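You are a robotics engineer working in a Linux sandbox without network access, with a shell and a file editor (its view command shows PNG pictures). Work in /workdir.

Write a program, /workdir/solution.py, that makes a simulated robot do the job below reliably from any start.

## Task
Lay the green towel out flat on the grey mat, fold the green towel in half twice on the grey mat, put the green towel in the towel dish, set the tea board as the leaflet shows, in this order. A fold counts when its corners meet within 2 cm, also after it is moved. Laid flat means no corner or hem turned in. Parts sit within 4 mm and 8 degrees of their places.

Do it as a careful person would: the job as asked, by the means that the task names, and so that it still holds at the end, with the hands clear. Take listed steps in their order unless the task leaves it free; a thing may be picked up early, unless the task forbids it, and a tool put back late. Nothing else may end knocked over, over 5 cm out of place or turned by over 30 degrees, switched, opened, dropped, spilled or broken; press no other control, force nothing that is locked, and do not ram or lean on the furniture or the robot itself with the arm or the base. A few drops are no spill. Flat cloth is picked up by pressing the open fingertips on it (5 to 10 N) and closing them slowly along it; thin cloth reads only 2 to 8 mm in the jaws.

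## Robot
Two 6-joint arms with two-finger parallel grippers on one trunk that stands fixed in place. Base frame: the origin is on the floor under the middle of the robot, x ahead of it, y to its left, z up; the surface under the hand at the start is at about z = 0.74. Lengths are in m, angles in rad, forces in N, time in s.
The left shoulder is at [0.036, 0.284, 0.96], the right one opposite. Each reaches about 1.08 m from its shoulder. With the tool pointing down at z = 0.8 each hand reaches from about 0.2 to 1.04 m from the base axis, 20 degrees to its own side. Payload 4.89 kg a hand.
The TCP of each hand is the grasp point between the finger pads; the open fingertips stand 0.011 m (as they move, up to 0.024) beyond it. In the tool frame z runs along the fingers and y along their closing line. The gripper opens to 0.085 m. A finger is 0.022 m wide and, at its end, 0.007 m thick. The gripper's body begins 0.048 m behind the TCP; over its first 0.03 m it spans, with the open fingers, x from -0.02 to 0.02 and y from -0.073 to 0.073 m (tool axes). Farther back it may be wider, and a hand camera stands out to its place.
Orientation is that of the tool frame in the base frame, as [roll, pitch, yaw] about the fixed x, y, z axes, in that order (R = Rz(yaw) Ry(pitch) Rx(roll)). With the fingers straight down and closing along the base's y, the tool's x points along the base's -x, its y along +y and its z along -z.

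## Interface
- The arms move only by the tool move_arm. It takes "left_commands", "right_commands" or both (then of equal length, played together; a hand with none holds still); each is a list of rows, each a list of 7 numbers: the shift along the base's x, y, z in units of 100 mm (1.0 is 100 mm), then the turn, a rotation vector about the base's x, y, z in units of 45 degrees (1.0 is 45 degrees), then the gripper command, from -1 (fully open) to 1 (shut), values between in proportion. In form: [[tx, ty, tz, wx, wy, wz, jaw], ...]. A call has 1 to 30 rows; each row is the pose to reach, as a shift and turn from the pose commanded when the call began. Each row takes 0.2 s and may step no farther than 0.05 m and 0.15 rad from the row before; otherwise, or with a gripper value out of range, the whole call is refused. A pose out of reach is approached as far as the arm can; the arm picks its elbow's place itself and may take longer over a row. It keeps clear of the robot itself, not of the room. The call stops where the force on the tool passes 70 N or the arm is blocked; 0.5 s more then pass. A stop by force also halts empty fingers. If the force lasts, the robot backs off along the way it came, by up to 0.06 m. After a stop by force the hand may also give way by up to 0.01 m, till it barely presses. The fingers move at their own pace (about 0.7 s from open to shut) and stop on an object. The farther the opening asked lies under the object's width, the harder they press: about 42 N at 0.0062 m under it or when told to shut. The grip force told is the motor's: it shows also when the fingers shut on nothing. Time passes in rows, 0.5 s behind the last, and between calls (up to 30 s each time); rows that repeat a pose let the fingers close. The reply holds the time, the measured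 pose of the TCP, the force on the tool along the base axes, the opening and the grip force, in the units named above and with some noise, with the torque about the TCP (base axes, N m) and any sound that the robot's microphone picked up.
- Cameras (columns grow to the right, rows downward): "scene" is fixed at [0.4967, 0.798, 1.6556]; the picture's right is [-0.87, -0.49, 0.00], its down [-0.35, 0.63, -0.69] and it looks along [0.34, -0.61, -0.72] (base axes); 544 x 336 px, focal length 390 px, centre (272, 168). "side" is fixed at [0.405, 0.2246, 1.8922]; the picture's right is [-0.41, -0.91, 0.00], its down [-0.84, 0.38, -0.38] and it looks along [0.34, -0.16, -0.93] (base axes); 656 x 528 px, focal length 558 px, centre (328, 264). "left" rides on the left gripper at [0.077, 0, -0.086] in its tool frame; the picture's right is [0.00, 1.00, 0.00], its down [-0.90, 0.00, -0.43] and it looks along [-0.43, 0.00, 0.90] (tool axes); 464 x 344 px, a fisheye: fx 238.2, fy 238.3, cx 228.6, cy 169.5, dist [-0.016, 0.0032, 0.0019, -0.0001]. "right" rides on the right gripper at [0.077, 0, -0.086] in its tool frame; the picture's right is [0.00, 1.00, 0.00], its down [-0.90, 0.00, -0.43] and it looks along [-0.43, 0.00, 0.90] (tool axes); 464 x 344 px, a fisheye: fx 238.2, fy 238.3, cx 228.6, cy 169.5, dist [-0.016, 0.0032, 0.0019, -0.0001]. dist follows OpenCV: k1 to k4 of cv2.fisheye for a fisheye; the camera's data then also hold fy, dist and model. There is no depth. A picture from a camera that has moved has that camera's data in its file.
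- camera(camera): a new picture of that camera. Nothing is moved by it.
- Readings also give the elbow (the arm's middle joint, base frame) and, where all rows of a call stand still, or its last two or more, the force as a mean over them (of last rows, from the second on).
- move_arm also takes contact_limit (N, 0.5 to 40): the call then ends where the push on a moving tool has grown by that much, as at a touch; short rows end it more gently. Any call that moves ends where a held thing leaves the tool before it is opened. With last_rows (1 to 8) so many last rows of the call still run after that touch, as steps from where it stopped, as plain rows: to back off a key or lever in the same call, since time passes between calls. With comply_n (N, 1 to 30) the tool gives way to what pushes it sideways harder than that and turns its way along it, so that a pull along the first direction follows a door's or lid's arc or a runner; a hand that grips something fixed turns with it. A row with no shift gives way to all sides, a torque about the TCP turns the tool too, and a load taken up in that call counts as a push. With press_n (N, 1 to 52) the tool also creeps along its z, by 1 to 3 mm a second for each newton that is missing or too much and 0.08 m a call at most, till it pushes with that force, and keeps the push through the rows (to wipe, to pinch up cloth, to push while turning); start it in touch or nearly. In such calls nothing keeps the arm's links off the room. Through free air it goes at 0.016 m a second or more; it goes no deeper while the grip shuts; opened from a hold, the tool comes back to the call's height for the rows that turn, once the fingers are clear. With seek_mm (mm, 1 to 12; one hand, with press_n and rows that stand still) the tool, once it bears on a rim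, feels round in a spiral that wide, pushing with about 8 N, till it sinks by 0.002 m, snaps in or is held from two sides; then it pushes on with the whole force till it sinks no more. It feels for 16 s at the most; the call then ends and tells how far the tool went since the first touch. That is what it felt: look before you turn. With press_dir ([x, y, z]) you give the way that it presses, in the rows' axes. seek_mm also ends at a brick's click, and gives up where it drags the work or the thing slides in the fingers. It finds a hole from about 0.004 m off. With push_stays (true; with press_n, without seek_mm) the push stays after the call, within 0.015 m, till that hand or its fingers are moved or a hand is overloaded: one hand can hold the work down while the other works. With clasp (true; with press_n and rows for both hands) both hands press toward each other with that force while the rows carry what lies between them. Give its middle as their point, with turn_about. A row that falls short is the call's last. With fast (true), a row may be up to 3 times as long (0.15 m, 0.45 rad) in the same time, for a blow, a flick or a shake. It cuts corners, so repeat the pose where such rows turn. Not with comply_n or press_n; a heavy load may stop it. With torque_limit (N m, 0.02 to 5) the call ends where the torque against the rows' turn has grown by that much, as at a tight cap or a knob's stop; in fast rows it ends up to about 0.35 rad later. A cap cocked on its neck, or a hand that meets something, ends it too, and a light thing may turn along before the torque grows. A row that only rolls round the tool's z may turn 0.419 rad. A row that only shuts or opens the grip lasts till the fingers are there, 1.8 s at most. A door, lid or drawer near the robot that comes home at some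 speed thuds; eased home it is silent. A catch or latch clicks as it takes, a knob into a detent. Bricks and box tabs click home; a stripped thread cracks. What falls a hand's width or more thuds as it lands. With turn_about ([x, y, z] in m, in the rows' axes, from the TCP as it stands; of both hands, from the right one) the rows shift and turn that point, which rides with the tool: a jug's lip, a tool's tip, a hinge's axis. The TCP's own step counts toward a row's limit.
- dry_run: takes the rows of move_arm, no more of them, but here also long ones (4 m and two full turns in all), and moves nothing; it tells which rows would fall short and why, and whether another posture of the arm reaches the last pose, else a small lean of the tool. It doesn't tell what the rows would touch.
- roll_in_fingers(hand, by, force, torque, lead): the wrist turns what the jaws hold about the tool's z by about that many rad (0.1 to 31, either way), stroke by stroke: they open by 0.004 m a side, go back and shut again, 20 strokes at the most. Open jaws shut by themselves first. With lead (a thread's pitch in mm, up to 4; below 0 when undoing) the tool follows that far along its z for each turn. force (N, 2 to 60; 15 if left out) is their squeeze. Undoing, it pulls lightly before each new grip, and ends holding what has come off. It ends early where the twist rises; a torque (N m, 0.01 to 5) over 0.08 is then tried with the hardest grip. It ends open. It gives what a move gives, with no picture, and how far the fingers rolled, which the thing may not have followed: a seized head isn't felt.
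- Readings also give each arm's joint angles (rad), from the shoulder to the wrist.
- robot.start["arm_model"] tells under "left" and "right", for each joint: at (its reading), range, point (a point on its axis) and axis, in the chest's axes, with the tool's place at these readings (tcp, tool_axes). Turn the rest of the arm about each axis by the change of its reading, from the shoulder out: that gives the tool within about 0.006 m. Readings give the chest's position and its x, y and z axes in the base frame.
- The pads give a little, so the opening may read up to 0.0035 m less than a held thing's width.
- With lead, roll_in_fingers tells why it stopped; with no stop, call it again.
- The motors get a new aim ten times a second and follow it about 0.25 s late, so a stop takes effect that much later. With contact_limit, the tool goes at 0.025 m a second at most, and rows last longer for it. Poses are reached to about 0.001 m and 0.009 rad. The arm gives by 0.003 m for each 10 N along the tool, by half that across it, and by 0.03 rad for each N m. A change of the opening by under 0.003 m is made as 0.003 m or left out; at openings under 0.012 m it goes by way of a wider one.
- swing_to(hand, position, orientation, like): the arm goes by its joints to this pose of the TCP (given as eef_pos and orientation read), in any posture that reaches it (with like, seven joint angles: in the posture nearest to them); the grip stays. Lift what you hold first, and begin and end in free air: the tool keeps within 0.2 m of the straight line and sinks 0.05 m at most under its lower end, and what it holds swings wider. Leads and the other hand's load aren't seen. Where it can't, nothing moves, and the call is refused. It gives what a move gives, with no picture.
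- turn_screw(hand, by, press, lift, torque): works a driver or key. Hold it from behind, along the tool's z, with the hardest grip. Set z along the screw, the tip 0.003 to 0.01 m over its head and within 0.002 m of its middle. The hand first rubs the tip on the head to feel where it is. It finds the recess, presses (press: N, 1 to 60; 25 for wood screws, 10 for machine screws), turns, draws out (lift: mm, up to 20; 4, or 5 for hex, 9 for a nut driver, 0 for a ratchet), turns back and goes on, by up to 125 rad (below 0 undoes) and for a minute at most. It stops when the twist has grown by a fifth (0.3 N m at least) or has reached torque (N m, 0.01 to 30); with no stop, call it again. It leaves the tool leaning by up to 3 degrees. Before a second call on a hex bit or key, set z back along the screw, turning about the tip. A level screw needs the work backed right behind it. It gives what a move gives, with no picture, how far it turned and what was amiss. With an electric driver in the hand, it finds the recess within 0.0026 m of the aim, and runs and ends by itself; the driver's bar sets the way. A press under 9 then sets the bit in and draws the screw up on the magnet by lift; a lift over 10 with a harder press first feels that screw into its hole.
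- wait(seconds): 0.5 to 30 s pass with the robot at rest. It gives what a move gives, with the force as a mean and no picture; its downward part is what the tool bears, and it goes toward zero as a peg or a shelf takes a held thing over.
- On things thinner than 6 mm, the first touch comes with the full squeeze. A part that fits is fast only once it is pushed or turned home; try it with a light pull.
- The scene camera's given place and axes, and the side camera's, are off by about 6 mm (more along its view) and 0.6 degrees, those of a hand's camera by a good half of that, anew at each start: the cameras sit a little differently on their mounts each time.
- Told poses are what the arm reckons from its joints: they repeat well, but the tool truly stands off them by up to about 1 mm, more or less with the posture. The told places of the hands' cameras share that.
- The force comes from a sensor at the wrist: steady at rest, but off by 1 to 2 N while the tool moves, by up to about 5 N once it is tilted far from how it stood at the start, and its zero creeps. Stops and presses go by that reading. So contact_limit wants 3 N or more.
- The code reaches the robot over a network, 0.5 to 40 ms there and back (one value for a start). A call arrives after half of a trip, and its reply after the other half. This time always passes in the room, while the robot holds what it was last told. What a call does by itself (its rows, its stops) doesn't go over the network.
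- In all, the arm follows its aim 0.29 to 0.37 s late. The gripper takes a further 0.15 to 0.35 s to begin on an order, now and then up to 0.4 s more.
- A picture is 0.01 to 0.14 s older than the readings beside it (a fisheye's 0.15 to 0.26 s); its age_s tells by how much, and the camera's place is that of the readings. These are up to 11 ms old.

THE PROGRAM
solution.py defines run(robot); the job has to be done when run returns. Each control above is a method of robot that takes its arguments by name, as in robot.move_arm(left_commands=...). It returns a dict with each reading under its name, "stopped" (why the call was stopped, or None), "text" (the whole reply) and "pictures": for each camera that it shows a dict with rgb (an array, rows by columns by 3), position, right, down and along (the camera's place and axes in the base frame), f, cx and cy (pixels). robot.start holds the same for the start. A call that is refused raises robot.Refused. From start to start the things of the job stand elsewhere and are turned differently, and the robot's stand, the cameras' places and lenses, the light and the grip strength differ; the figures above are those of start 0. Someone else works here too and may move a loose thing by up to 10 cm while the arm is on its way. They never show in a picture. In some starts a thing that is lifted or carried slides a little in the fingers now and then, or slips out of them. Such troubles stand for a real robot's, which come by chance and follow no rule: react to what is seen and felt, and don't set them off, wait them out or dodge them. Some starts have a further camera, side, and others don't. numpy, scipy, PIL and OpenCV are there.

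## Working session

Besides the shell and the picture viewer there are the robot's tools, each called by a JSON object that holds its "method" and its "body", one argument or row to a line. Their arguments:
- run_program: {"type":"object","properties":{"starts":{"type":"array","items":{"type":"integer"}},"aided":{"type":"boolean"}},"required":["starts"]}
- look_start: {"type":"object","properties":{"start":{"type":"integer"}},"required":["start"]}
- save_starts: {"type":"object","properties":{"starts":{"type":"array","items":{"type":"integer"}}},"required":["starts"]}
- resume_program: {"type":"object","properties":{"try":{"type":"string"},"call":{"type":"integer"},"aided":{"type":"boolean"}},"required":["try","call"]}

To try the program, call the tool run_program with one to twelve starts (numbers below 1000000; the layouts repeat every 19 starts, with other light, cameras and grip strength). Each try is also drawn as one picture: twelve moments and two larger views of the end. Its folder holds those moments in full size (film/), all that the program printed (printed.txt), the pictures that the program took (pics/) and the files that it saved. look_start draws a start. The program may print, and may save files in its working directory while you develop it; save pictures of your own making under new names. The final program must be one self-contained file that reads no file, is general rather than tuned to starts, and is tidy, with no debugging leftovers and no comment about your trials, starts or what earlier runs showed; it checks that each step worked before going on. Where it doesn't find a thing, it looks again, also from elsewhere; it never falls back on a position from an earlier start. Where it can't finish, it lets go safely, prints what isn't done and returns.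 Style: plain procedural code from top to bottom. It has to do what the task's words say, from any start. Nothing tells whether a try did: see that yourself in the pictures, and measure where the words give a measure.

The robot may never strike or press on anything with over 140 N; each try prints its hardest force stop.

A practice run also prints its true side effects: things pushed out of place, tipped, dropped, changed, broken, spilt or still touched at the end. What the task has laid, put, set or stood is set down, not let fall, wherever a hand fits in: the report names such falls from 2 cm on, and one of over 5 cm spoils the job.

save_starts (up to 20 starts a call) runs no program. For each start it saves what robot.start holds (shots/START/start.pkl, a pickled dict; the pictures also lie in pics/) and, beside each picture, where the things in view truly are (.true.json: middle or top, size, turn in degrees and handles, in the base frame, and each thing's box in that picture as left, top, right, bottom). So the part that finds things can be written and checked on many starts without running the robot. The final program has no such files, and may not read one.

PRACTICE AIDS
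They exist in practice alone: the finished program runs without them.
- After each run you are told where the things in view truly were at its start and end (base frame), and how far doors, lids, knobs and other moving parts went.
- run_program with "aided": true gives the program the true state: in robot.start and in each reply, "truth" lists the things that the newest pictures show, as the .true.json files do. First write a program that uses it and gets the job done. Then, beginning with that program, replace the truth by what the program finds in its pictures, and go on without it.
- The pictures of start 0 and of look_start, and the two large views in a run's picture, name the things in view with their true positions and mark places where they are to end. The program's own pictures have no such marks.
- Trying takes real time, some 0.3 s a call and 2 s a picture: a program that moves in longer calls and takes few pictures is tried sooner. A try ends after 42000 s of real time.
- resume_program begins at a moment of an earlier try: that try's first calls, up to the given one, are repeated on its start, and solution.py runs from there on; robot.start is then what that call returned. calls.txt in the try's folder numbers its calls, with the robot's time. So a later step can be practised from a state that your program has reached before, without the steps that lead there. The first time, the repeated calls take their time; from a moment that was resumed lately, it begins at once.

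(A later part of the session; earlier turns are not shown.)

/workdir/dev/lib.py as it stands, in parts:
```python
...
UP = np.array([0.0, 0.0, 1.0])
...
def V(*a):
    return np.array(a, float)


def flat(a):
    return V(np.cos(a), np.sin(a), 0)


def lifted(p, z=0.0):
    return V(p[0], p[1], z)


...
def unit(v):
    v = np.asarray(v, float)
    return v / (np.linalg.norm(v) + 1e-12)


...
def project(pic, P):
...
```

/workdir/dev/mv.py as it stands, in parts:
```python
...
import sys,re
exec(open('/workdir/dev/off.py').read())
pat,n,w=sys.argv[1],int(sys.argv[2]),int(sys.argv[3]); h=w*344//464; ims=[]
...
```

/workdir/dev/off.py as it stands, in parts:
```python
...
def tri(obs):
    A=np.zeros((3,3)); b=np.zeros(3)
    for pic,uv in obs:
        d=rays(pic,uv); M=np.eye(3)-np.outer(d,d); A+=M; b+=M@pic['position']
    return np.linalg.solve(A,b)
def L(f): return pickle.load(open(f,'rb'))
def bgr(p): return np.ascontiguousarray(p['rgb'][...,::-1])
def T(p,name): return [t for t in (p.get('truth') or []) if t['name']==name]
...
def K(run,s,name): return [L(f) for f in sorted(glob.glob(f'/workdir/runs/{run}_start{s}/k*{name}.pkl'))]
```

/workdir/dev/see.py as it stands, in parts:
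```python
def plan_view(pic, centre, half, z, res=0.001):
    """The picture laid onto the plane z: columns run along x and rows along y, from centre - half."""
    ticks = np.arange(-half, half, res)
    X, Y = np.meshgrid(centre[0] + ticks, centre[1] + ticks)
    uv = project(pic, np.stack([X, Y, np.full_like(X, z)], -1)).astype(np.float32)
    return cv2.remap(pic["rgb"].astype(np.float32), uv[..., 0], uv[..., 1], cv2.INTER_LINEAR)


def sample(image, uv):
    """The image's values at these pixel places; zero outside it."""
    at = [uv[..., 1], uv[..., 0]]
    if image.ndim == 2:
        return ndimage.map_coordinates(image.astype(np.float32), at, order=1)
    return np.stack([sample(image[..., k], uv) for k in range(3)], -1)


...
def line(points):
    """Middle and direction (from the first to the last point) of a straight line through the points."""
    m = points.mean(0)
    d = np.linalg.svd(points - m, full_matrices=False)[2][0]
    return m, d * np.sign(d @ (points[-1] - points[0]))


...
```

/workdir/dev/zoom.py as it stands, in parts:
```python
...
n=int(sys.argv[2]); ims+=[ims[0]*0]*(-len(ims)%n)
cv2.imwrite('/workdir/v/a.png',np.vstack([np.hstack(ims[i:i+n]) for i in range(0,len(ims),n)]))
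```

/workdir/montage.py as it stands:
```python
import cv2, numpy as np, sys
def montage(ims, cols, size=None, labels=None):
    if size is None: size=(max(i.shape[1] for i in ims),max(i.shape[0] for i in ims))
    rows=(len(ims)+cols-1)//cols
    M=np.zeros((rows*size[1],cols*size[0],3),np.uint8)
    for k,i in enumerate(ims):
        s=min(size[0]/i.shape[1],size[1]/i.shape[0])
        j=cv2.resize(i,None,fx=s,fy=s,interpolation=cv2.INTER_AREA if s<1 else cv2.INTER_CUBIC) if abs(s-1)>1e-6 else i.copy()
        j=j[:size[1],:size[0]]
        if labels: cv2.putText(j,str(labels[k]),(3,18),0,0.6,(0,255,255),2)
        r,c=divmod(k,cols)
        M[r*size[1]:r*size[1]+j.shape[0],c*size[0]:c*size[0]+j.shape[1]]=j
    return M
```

```bash
cd /workdir; cat > /tmp/t6.py <<'E'
exec(open('/workdir/dev/off.py').read())
ims=[]
for f in sorted(glob.glob('/workdir/runs/063_start6/k*.pkl')):
    n=f.split('/')[-1][11:-4]
    if not n.startswith(('top_','side_')): continue
    p=L(f); name=n.split('_',1)[1].rstrip('0123456789').replace('_',' ')
    ts=T(p,name)
    if not ts: continue
    uv=min((project(p,V(*t['centre'])) for t in ts),key=lambda u:np.linalg.norm(u-[229,130])); c=min((V(*t['centre']) for t in ts),key=lambda c:np.linalg.norm(project(p,c)-[229,130]))
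    h=(0.06 if 'clay' in name else 0.1 if 'board' in name else 0.036)/np.linalg.norm(c-p['position'])*238; k=140/h
    im=cv2.warpAffine(bgr(p),np.array([[k,0,140-uv[0]*k],[0,k,140-uv[1]*k]]),(280,280),flags=cv2.INTER_CUBIC).astype(np.float32)
    im=np.clip((im/255)**0.7*275,0,255).astype(np.uint8); cv2.putText(im,n,(2,14),0,0.45,(0,255,255)); ims.append(im)
ims+=[ims[0]*0]*(-len(ims)%5)
cv2.imwrite('/workdir/v/a.png',np.vstack([np.hstack(ims[i:i+5]) for i in range(0,len(ims),5)]))
ims=[cv2.resize(bgr(K('063',s,'leaflet')[0])[::-1,::-1][60:300,60:400],None,fx=1.6,fy=1.6,interpolation=cv2.INTER_CUBIC) for s in (4,5,6)]
cv2.imwrite('/workdir/v/b.png',np.hstack(ims))
E
rm -f v/a.png v/b.png; python3 /tmp/t6.py
```

```text
(no output)
```

View /workdir/v/a.png

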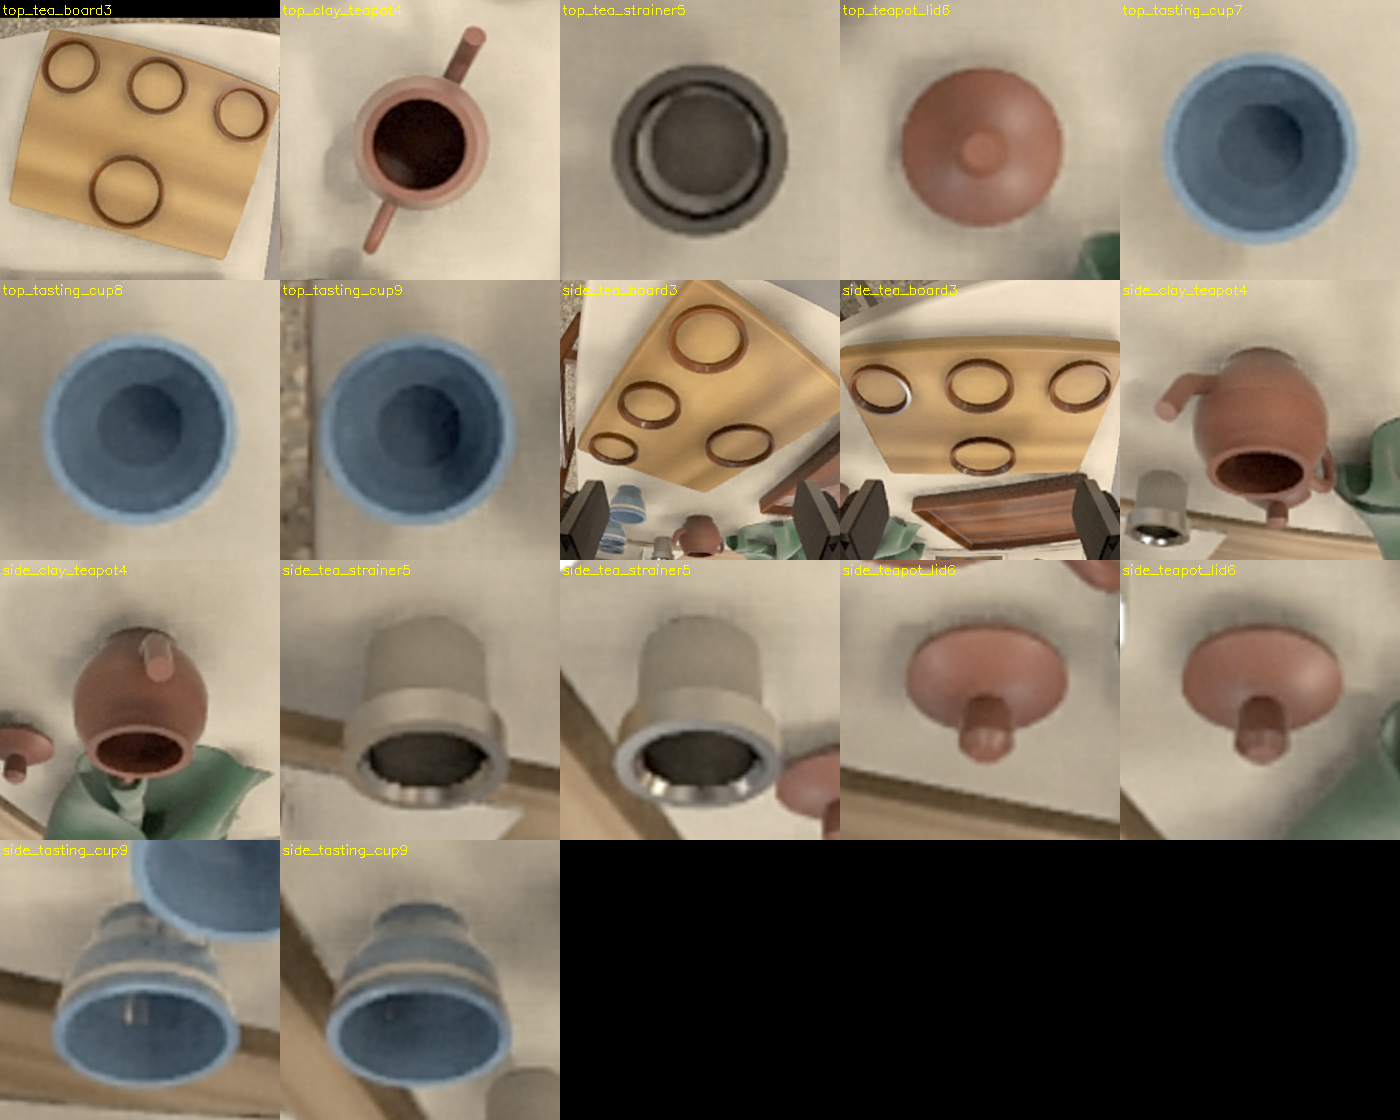

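View /workdir/v/b.png

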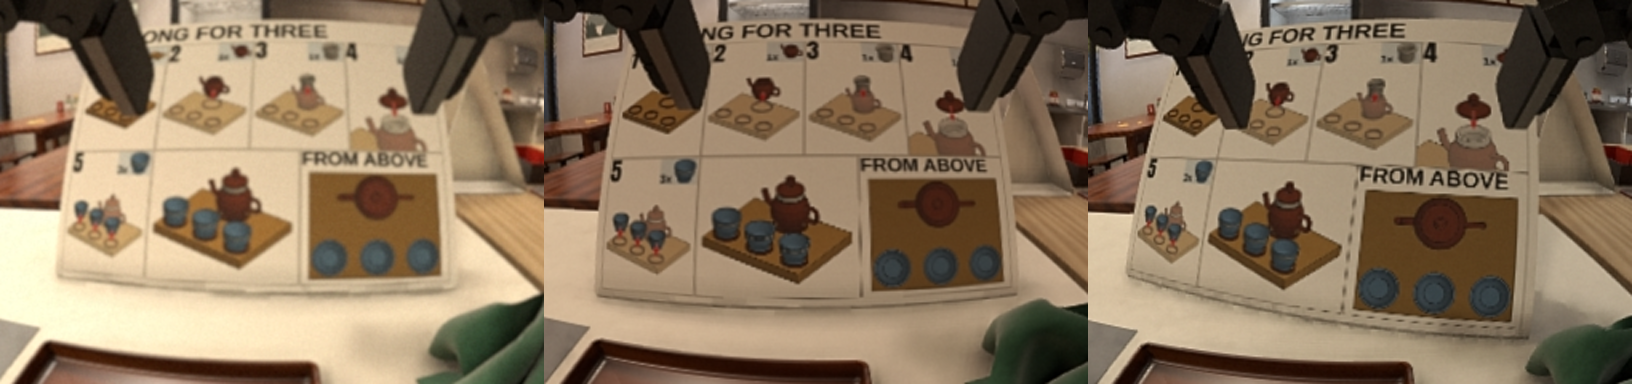

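```bash
cd /workdir && cat > /tmp/t7.py <<'E'
exec(open('/workdir/dev/off.py').read())
def find(s,kind):
    out=[]
    for f in sorted(glob.glob(f'/workdir/runs/063_start{s}/k*{kind}*.pkl')):
        p=L(f); n=f.split('/')[-1][11:-4]; name=n.split('_',1)[1].rstrip('0123456789').replace('_',' ')
        t=min(T(p,name),key=lambda t:np.linalg.norm(project(p,V(*t['centre']))-[229,130])); out.append((p,t))
    return out
ims=[]
for kind in ('side_clay','side_tea_str','side_teapot_lid','side_tasting'):
    for p,t in find(6,kind)[:2]:
        c=V(*t['centre'])
        if 'clay' in kind: c=c+[0,0,0]
        d=unit(lifted(c-p['position'])); a=np.cross(UP,d)
        res=0.0002 if 'clay' not in kind else 0.00034
        U,Z=np.meshgrid(np.arange(-175,175)*-res,0.74+(np.arange(350)[::-1]-75)*res)
        uv=project(p,lifted(c)+U[...,None]*a+Z[...,None]*UP).astype(np.float32)
        im=cv2.remap(bgr(p),uv[...,0],uv[...,1],cv2.INTER_CUBIC).astype(np.float32); im=np.clip((im/255)**0.7*275,0,255).astype(np.uint8)
        for z in range(0,60,10):
            r=int(274-z*0.001/res); cv2.line(im,(0,r),(349,r),(0,0,255),1) if 0<=r<350 else 0
        for u in range(-50,51,10): cv2.line(im,(int(175+u*.001/res),335),(int(175+u*.001/res),349),(0,0,255),1)
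        cv2.putText(im,'elev %.0f'%np.degrees(np.arcsin(-unit(c-p['position'])[2])),(2,14),0,0.45,(0,255,255)); ims.append(im)
cv2.imwrite('/workdir/v/a.png',np.vstack([np.hstack(ims[i:i+4]) for i in (0,4)]))
# radial profiles
for kind,z in (('top_clay',0.792),('top_tea_str',0.779),('top_teapot_lid',0.752),('top_tasting',0.774)):
  for s in (4,5,6):
    p,t=find(s,kind)[0]; c=lifted(t['centre'],z); rs=np.arange(0.003,0.034,0.0002); an=np.linspace(0,2*np.pi,72,endpoint=False)
    def prof(c): return sample(p['rgb'],project(p,c+rs[None,:,None]*np.stack([np.cos(an),np.sin(an),0*an],-1)[:,None]))
    sc=lambda x:-(ndimage.gaussian_filter1d(prof(c+[x[0],x[1],0]).mean(0),2,axis=0,order=1)**2).sum()
    x=min((optimize.minimize(sc,x0,method='Nelder-Mead',options=dict(xatol=2e-5,initial_simplex=[x0,x0+V(.001,0),x0+V(0,.001)])) for x0 in [V(0,0),V(.003,0),V(-.003,0),V(0,.003),V(0,-.003)]),key=lambda r:r.fun).x
    g=ndimage.gaussian_filter1d(prof(c+[x[0],x[1],0]).mean(0).sum(-1),2,order=1)
    pk=[(round(rs[i]*1000,1),int(g[i])) for i in range(1,len(rs)-1) if abs(g[i])>3 and abs(g[i])>=max(abs(g[i-1]),abs(g[i+1]))]
    print(kind,s,(x*1000).round(1),t['yaw'],[(float(a),b) for a,b in pk])
for s in (0,4,5,6):
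    p,t=find(s,'top_tea_board')[0]; c=lifted(t['centre'],0.761); a=np.radians(t['yaw']); out=[]
    rs=np.arange(0.008,0.028,0.0002)
    for u,v in ((-.06,-.04),(0,-.04),(.06,-.04),(0,.033)):
        c0=c+u*flat(a)+v*flat(a+np.pi/2)
        def prof(c): return sample(p['rgb'],project(p,c+rs[None,:,None]*np.stack([np.cos(an),np.sin(an),0*an],-1)[:,None]))
        sc=lambda x:-(ndimage.gaussian_filter1d(prof(c0+[x[0],x[1],0]).mean(0),2,axis=0,order=1)**2).sum()
        x=min((optimize.minimize(sc,x0,method='Nelder-Mead',options=dict(xatol=2e-5,initial_simplex=[x0,x0+V(.001,0),x0+V(0,.001)])) for x0 in [V(0,0),V(.003,0),V(-.003,0),V(0,.003),V(0,-.003)]),key=lambda r:r.fun).x
        g=ndimage.gaussian_filter1d(prof(c0+[x[0],x[1],0]).mean(0).sum(-1),2,order=1); q=c0+[*x,0]-c
        out.append((round(q@flat(a)*1e3,1),round(q@flat(a+np.pi/2)*1e3,1),round(rs[g.argmin()]*1e3,1),round(rs[g.argmax()]*1e3,1)))
    print('board',s,np.array(out).tolist())
E
rm -f v/a.png; python3 /tmp/t7.py
```

```text
top_clay 4 [0.5 0.7] -89.0 [(17.2, 22), (21.2, 5), (25.8, 6)]
top_clay 5 [1.  0.5] 94.0 [(17.6, 26), (21.4, 6), (26.2, 6)]
top_clay 6 [0.9 0. ] -26.0 [(17.4, 26), (21.4, 7), (25.6, 9)]
top_tea_str 4 [ 0.7 -0.1] -53.0 [(11.6, 5), (14.2, -13), (16.4, 11), (20.0, 24)]
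top_tea_str 5 [0.8 1. ] 3.0 [(11.2, 4), (14.4, -13), (16.4, 12), (20.4, 21)]
top_tea_str 6 [1.9 0.2] -162.0 [(11.8, 5), (14.4, -16), (16.4, 14), (20.4, 24)]
top_teapot_lid 4 [1.3 0.6] -174.0 [(4.0, -3), (7.6, 3), (21.0, 14), (26.4, 3)]
top_teapot_lid 5 [0.8 0.9] -95.0 [(21.2, 15)]
top_teapot_lid 6 [2.  0.1] -94.0 [(4.2, -3), (21.0, 15)]
top_tasting 4 [0.5 0.6] -114.0 [(19.8, 19), (22.6, 7)]
top_tasting 5 [0.7 1.3] -86.0 [(20.2, 19), (23.0, 4)]
top_tasting 6 [1.6 0.2] -9.0 [(10.2, 3), (20.0, 21), (22.8, 7)]
board 0 [[-60.5, -42.5, 16.0, 20.2], [0.5, -42.3, 16.2, 20.2], [61.6, -41.9, 16.2, 20.2], [0.2, 34.4, 22.2, 26.2]]
board 4 [[-61.1, -41.9, 16.0, 20.2], [-0.3, -41.3, 16.2, 20.0], [60.6, -40.3, 16.2, 19.6], [-1.4, 35.3, 22.0, 26.0]]
board 5 [[-62.4, -40.3, 16.0, 18.8], [-1.3, -40.2, 16.2, 20.4], [59.7, -39.7, 16.0, 20.2], [-1.5, 36.6, 22.0, 26.4]]
board 6 [[-61.3, -39.3, 16.0, 20.0], [-0.7, -39.6, 16.2, 20.4], [59.9, -39.6, 16.0, 20.2], [-0.4, 36.7, 21.8, 26.2]]
```

View /workdir/v/a.png

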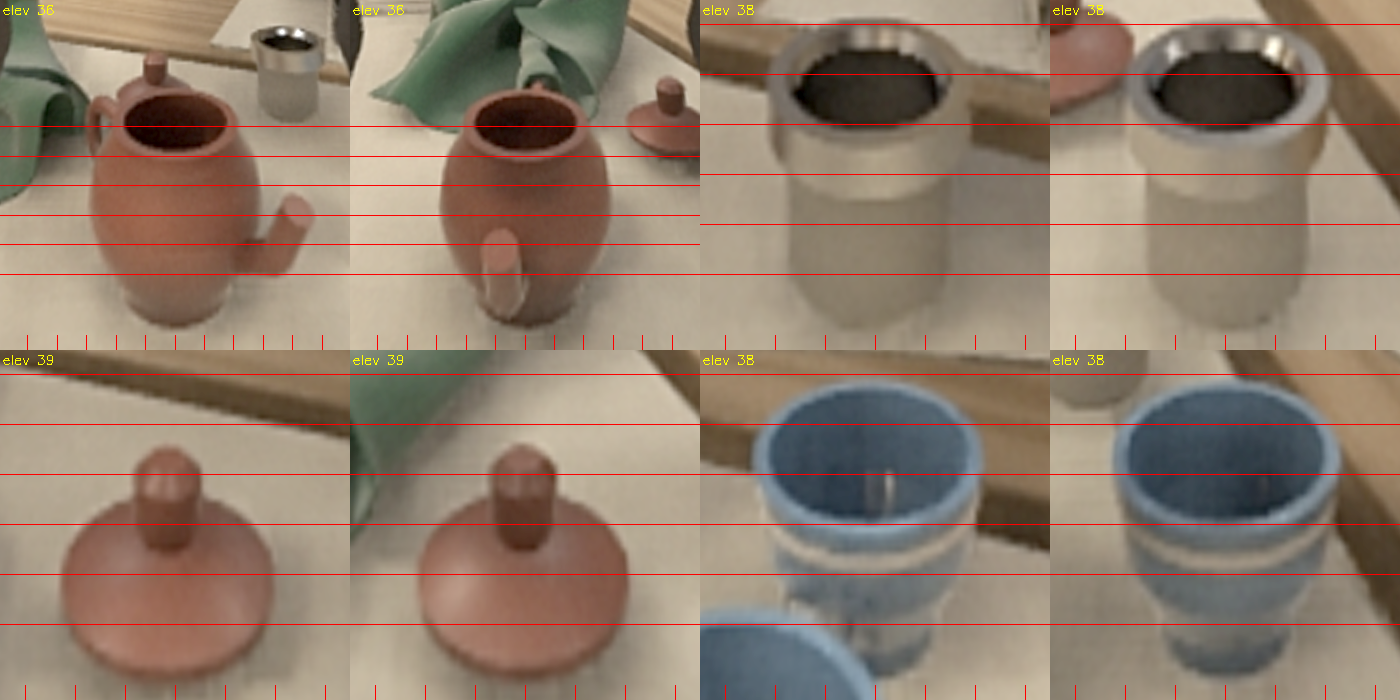

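```bash
cd /workdir
cat > /tmp/t8.py <<'E'
exec(open('/workdir/dev/off.py').read())
import collections
st=collections.defaultdict(list)
fs=glob.glob('/workdir/runs/063_*/k*right_over*.pkl')+glob.glob('/workdir/runs/063_*/k*right_top*.pkl')+glob.glob('/workdir/runs/0[3456]*/k006_right_cal.pkl')+glob.glob('/workdir/runs/0[3456]*/k007_right_heap.pkl')
for f in fs:
    p=L(f); c0=p['position']+[0.03,0,0]
    view=plan_view(p,c0,0.25,0.76,0.004); light=view.sum(-1); lo,hi=np.percentile(light[light>30],[85,97]); w=np.median(view[(light>=lo)&(light<=hi)],0)
    def col(c,z,r0,r1):
        an=np.linspace(0,6.28,24); P=lifted(c,z)+np.linspace(r0,r1,3)[:,None,None]*np.stack([np.cos(an),np.sin(an),0*an],-1); uv=project(p,P)
        if uv.min()<3 or uv[...,0].max()>460 or uv[...,1].max()>195 or unit(lifted(c,z)-p['position'])[2]>-0.8: return None
        return np.median(sample(p['rgb'],uv).reshape(-1,3),0)/w
    for t in p['truth'] or []:
        c=t.get('centre'); n=t['name']
        if n=='tasting cup': q={'cup_in':col(c,.774,.005,.017),'table':col(c,.74,.033,.036)}
        elif n=='clay teapot': q={'mouth':col(c,.792,.003,.012),'pot':col(c,.79,.02,.024)}
        elif n=='teapot lid': q={'lid':col(c,.75,.008,.017)}
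        elif n=='tea strainer': q={'str_in':col(c,.779,.003,.011),'str_rim':col(c,.779,.018,.019)}
        elif n=='tea board':
            a=np.radians(t['yaw']); cc=V(*c)+0.0355*flat(a+np.pi/2); q={'wood':col(cc,.757,.005,.017),'ring':col(cc,.76,.0235,.0245)}
        else: q={}
        for k,v in q.items():
            if v is not None: st[k].append([v[1],v[0]/v[1],v[2]/v[1]])
for k,v in st.items():
    v=np.array(v); print(k,len(v),*[n+str(np.percentile(v[:,i],[0,5,50,95,100]).round(2).tolist()) for i,n in enumerate(('g','r/g','b/g'))])
E
python3 /tmp/t8.py
```

```text
mouth 54 g[0.01, 0.01, 0.02, 0.05, 0.14] r/g[1.62, 2.31, 3.3, 4.95, 5.29] b/g[0.43, 0.49, 0.66, 0.78, 0.9]
pot 44 g[0.44, 0.46, 0.48, 0.52, 0.58] r/g[1.23, 1.29, 1.36, 1.49, 1.5] b/g[0.9, 0.9, 0.93, 0.95, 0.97]
str_in 67 g[0.2, 0.22, 0.25, 0.31, 0.32] r/g[0.98, 1.01, 1.04, 1.13, 1.15] b/g[0.91, 0.92, 0.95, 0.98, 0.99]
str_rim 52 g[0.31, 0.32, 0.41, 0.48, 0.5] r/g[1.03, 1.04, 1.06, 1.17, 1.19] b/g[0.91, 0.93, 0.96, 0.99, 1.04]
lid 92 g[0.34, 0.35, 0.38, 0.43, 0.43] r/g[1.45, 1.49, 1.53, 1.63, 1.68] b/g[0.83, 0.86, 0.89, 0.92, 0.93]
cup_in 65 g[0.19, 0.23, 0.29, 0.37, 0.39] r/g[0.65, 0.66, 0.7, 0.74, 0.79] b/g[1.35, 1.38, 1.41, 1.5, 1.52]
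table 70 g[0.62, 0.66, 0.84, 0.9, 0.94] r/g[0.96, 0.97, 1.0, 1.02, 1.03] b/g[0.96, 0.98, 1.0, 1.04, 1.1]
wood 60 g[0.64, 0.68, 0.7, 0.75, 0.83] r/g[1.17, 1.19, 1.22, 1.25, 1.27] b/g[0.61, 0.62, 0.66, 0.73, 0.83]
ring 43 g[0.24, 0.24, 0.31, 0.52, 0.59] r/g[1.18, 1.28, 1.51, 1.71, 1.72] b/g[0.36, 0.37, 0.55, 0.74, 0.87]
```

```bash
cd /workdir && cat dev/lib.py && cat mk.sh && cat dev/dbg.py
```

```text
import re

import numpy as np
import cv2
from scipy import ndimage, optimize
from scipy.spatial.transform import Rotation as Rot

HANDS = ("left", "right")
DOWN = np.diag([-1.0, 1.0, -1.0])
UP = np.array([0.0, 0.0, 1.0])
TOP = 0.741
MAT = 0.42
DISH = 0.205
TOWEL = 0.317
BOARD = (0.176, 0.138)
S = {}


class Trouble(Exception):
    """A step did not go as it should."""


def V(*a):
    return np.array(a, float)


def flat(a):
    return V(np.cos(a), np.sin(a), 0)


def lifted(p, z=0.0):
    return V(p[0], p[1], z)


def angle(v):
    return np.arctan2(v[1], v[0])


def wrap(a):
    return (a + np.pi) % (2 * np.pi) - np.pi


def unit(v):
    v = np.asarray(v, float)
    return v / (np.linalg.norm(v) + 1e-12)


def turn(axis, angle):
    return Rot.from_rotvec(unit(axis) * angle).as_matrix()


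def tool(yaw=0.0, lean=0.0, toward=0.0):
    """Fingers down, turned by yaw, then leaned so that they point toward that heading."""
    return turn([np.sin(toward), -np.cos(toward), 0], lean) @ turn([0, 0, 1], yaw) @ DOWN


def begin(robot):
    S.update(robot=robot, now=robot.start, jaw={}, fix={h: np.zeros(6) for h in HANDS})
    for h in HANDS:
        w = robot.start[h + "_gripper_width"]
        S["jaw"][h] = 0.0 if w < 0.015 else w


def pose(h):
    r = S["now"]
    return np.array(r[h + "_eef_pos"]), Rot.from_euler("xyz", r[h + "_orientation"]).as_matrix()


def note(r):
    S["now"] = r
    return r


def rows_for(h, path):
    p0, R0 = pose(h)
    return [[*((p - p0) / 0.1), *(Rot.from_matrix(R @ R0.T).as_rotvec() / (np.pi / 4)),
             float(np.clip(1 - 2 * w / 0.085, -1, 1))] for p, R, w in path]


def between(h, a, b, t, twist=0.0):
    rv = Rot.from_matrix(b[1] @ a[1].T).as_rotvec()
    return (a[0] + (b[0] - a[0]) * t, Rot.from_rotvec(rv * t).as_matrix() @ a[1] @ turn([0, 0, 1], twist * t),
            a[2] + (b[2] - a[2]) * t)


def unwinding(h, a, b):
    """The whole turn about the tool's z, if any, that keeps the last joint off its stop between two poses."""
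    rolls = [links(h, *between(h, a, b, t)[:2])["roll"] for t in np.linspace(0, 1, 9)]
    return np.unwrap(rolls)[-1] - rolls[-1]


def move(left=None, right=None, step=0.045, spin=0.14, hold=0, **opts):
    """Each hand gets a list of waypoints (p, R, opening); None entries keep the last."""
    goals = {h: g for h, g in (("left", left), ("right", right)) if g is not None}
    goals = {h: (g if isinstance(g, list) else [g]) for h, g in goals.items()}
    last = {h: (*pose(h), S["jaw"][h]) for h in goals}
    paths = {h: [] for h in goals}
    for k in range(max(map(len, goals.values()))):
        nxt, twist, n = {}, {}, 1
        for h, g in goals.items():
            w = tuple(g[min(k, len(g) - 1)]) + (None,) * 3
            nxt[h] = tuple(last[h][i] if w[i] is None else w[i] for i in range(3))
            twist[h] = unwinding(h, last[h], nxt[h])
            turned = between(h, last[h], nxt[h], 0.01, twist[h])[1] @ last[h][1].T
            n = max(n, np.linalg.norm(nxt[h][0] - last[h][0]) / step, 100 * Rot.from_matrix(turned).magnitude() / spin)
        n = int(np.ceil(n))
        for h in goals:
            paths[h] += [between(h, last[h], nxt[h], t, twist[h]) for t in np.arange(1, n + 1) / n]
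        last = nxt
    for h in goals:
        paths[h] += [paths[h][-1]] * hold
    for h in goals:
        for p, R, _ in paths[h]:
            if not feasible(h, p, R, -0.003):
                log("INFEASIBLE", h, p.round(3), {k: np.round(v, 3).tolist() for k, v in links(h, p, R).items() if k not in ("elbow", "across")})
                raise Trouble("a place is out of the " + h + " arm's reach")
    for first in range(0, len(paths[h]), 30):
        rows = {h: paths[h][first:first + 30] for h in goals}
        r = note(S["robot"].move_arm(**{h + "_commands": rows_for(h, rows[h]) for h in goals}, **opts))
        why = r["stopped"] or ""
        row = re.search(r"row (\d+)", why)
        last = (int(row[1]) if row else len(rows[h])) - 1
        S["jaw"].update({h: rows[h][last][2] for h in goals})
        if "left the tool" in why:
            say("flicker")
            return move(**{h: paths[h][first + last:] for h in goals}, step=step, spin=spin, **opts)
        if why and "contact_limit" in opts:
            break
        if why or "out of reach" in r["text"]:
            say("STOPPED")
            raise Trouble(why or "an arm fell short")
    return r


def go(h, *way, **opts):
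    return move(**{h: list(way)}, **opts)


def shot(h, name=""):
    return corrected(S["robot"].camera(camera=h)["pictures"][h], S["fix"][h])


def axes(pic):
    return np.array([pic["right"], pic["down"], pic["along"]], float)


def project(pic, P):
    q = (np.asarray(P, float) - pic["position"]) @ axes(pic).T
    if "dist" not in pic:
        return q[..., :2] / np.maximum(q[..., 2:], 1e-6) * pic["f"] + [pic["cx"], pic["cy"]]
    r = np.hypot(q[..., 0], q[..., 1]) + 1e-12
    t = np.arctan2(r, q[..., 2])
    d = t * (1 + sum(k * t ** (2 * i + 2) for i, k in enumerate(pic["dist"]))) / r
    return q[..., :2] * d[..., None] * [pic["f"], pic["fy"]] + [pic["cx"], pic["cy"]]


def rays(pic, uv):
    m = (np.asarray(uv, float) - [pic["cx"], pic["cy"]]) / [pic["f"], pic.get("fy", pic["f"])]
    if "dist" not in pic:
        q = np.concatenate([m, np.ones_like(m[..., :1])], -1)
    else:
        d = np.linalg.norm(m, axis=-1, keepdims=True) + 1e-12
        t = d
        for _ in range(5):
            t = d / (1 + sum(k * t ** (2 * i + 2) for i, k in enumerate(pic["dist"])))
        q = np.concatenate([m / d * np.sin(t), np.cos(t)], -1)
    q = q @ axes(pic)
    return q / np.linalg.norm(q, axis=-1, keepdims=True)


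def on_plane(pic, uv, z):
    d = rays(pic, uv)
    return pic["position"] + d * ((z - pic["position"][2]) / d[..., 2:])


def links(h, p, R):
    """Elbow, forearm end and wrist centre for a tool pose, the reach to spare and the last joint's turn."""
    model = S["robot"].start["arm_model"][h]
    base = np.array(model["point"][0]) + S["robot"].start["chest position"]
    side = 1.0 if h == "right" else -1.0
    wrist = p - 0.242 * R[:, 2]
    d = wrist - base
    a = np.arctan2(d[1], d[0]) - side * np.arcsin(min(1.0, 0.134 / np.hypot(d[0], d[1])))
    out, across = np.array([np.cos(a), np.sin(a), 0]), np.array([-np.sin(a), np.cos(a), 0])
    u = unit(np.cross(R[:, 2], across))
    end = wrist - 0.1 * u - side * 0.134 * across
    r, z = (end - base) @ out, (end - base)[2]
    far = np.hypot(r, z)
    rise = np.arctan2(z, r) + np.arccos(np.clip((far ** 2 + 0.425 ** 2 - 0.392 ** 2) / (0.85 * far), -1, 1))
    elbow = base + 0.425 * (np.cos(rise) * out + [0, 0, np.sin(rise)])
    bend = np.arctan2(u[2], u @ out) - np.arctan2((end - elbow)[2], (end - elbow) @ out)
    return dict(elbow=elbow, end=end, wrist=wrist, across=side * across, spare=0.817 - far, bend=bend,
                roll=np.arctan2(-R[:, 1] @ u, -R[:, 0] @ u), skew=abs(R[:, 2] @ across))


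def feasible(h, p, R, spare=0.015):
    k = links(h, p, R)
    clear = all(k[j][2] > 0.872 - max(0, 0.565 - k[j][0]) for j in ("end", "wrist"))
    return clear and k["spare"] > spare and k["skew"] < 0.93 and abs(k["roll"]) < 3.03 and k["bend"] < 3.12 - 3 * spare


def width(h):
    return S["now"][h + "_gripper_width"]


def heading(h, p):
    """The direction in which the arm stretches to reach p."""
    base = np.array(S["robot"].start["arm_model"][h]["point"][0]) + S["robot"].start["chest position"]
    d = (p - base)[:2]
    return angle(d) + (1 if h == "left" else -1) * np.arcsin(0.134 / np.linalg.norm(d))


def point(head, lean, roll=0.0):
    """Fingers leaned from straight down toward a heading, then rolled about their own line."""
    return tool(head, lean, head) @ turn(UP, roll)


def upright(h, p, yaw, level=0.62, spare=0.016, least=0.0):
    """Fingers down and turned by yaw; leaned only as far as the reach needs, up to level about their closing line."""
    out = flat(heading(h, p))
    side = flat(yaw) * (1 if flat(yaw) @ out > 0 else -1)
    for k in np.arange(least, 1.2, 0.02):
        R = turn(np.cross(out, UP), max(0, k - level)) @ tool(yaw, min(k, level), angle(side))
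        if links(h, over(p, R, 0.0), R)["spare"] > spare:
            break
    return R


def tip_length(opening):
    """How far the fingertips stand beyond the TCP."""
    return 0.024 - 0.05715 * (1 - np.sqrt(1 - ((opening / 2 - 0.0054) / 0.05715) ** 2))


def fingertips(h):
    p, R = pose(h)
    return p + R[:, 2] * tip_length(min(width(h), 0.085))


def over(p, R, opening):
    """The TCP's place at which the lowest point between the fingertips is at p."""
    return p - R[:, 2] * tip_length(opening) - R[:, 0] * 0.011 * np.clip(-R[2, 0] * 10, -1, 1)


def resting(p, R, opening=0.0):
    """The waypoint that brings the lower fingertip to p's height."""
    return over(p + UP * abs(R[2, 1]) * (opening / 2 + 0.007), R, opening), R, opening


def tips(h, p, yaw, opening=0.0, **leaning):
    """The waypoint that brings the fingertips to p, as upright as the reach allows."""
    return resting(p, upright(h, p, yaw, **leaning), opening)


def at_height(h, z):
    """The waypoint straight over or under the hand at that height, drawn in as far as the reach needs."""
    p, R = pose(h)
    p = lifted(p, z)
    while links(h, p, R)["spare"] < 0.005:
        p = p - 0.004 * flat(heading(h, p))
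    return (p,)


def above(h, z):
    return at_height(h, max(pose(h)[0][2], z))


def wrench(h):
    """The force on the tool, and the torque about the middle between the fingertips."""
    force, torque = (V(*S["now"][h + key]) for key in ("_wrist_force", "_torque"))
    return force, torque - np.cross(fingertips(h) - pose(h)[0], force)
#!/bin/bash
cd /workdir; cat dev/lib.py dev/see.py dev/dbg.py "$@" > solution.py; python3 -m py_compile solution.py

import pickle as _pk, time as _time
_N = [0]
_T0 = _time.time()
def log(*a):
    with open("log.txt", "a") as f: print(*a, file=f)

def truth(name, r=None):
    r = r or S["now"]
    return [x for x in (r.get("truth") or []) if x["name"] == name]

def shot(cam, name=""):
    r = S["robot"].camera(camera=cam)
    if cam not in r["pictures"]: return
    raw = r["pictures"][cam]
    p = corrected(raw, S["fix"].get(cam, np.zeros(6))); p["truth"] = r.get("truth"); p["tcp"] = {h: pose(h) for h in HANDS}; p["fix"] = S["fix"].get(cam); p["mat"] = S.get("mat")
    _N[0] += 1
    _pk.dump(p, open(f"k{_N[0]:03d}_{cam}_{name}.pkl", "wb"))
    t = truth("green towel", r)
    if t:
        o = S["own"] = np.array(t[0]["own_corners"])
        log("   towel", name, "open", t[0].get("lies_open"), "own", t[0].get("own_corners"), "top", t[0].get("top_z"), "spread %.3f" % np.linalg.norm(o[:, None] - o, axis=-1).max(), "k%d" % _N[0])
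    return p
snap = shot

def say(tag, r=None):
    r = r or S["now"]
    extra = [l for l in r["text"].split("\n") if not l.startswith(("left_", "right_", "time_s", "chest", "stopped")) and "joints allow" not in l]
    log(tag, "t=%.1f" % r["time_s"], "wall=%.0f" % (_time.time() - _T0), (r["stopped"] or "")[:60], *[f"| {h[0]} {r[h+'_eef_pos']} F{r[h+'_wrist_force']} w={r[h+'_gripper_width']}" for h in HANDS], *extra)

def which():
    sig = {0:0.5228,1:0.5703,2:0.6114,3:0.6881,4:0.6177,5:0.5573,6:0.5538,7:0.6676,8:0.5516,9:0.6831,10:0.5944,11:0.6646,12:0.6473,13:0.6341,14:0.5341,15:0.5735,16:0.5489,17:0.6543,18:0.5749}
    return min(sig, key=lambda k: abs(sig[k] - S["robot"].start["left_eef_pos"][0]))
```

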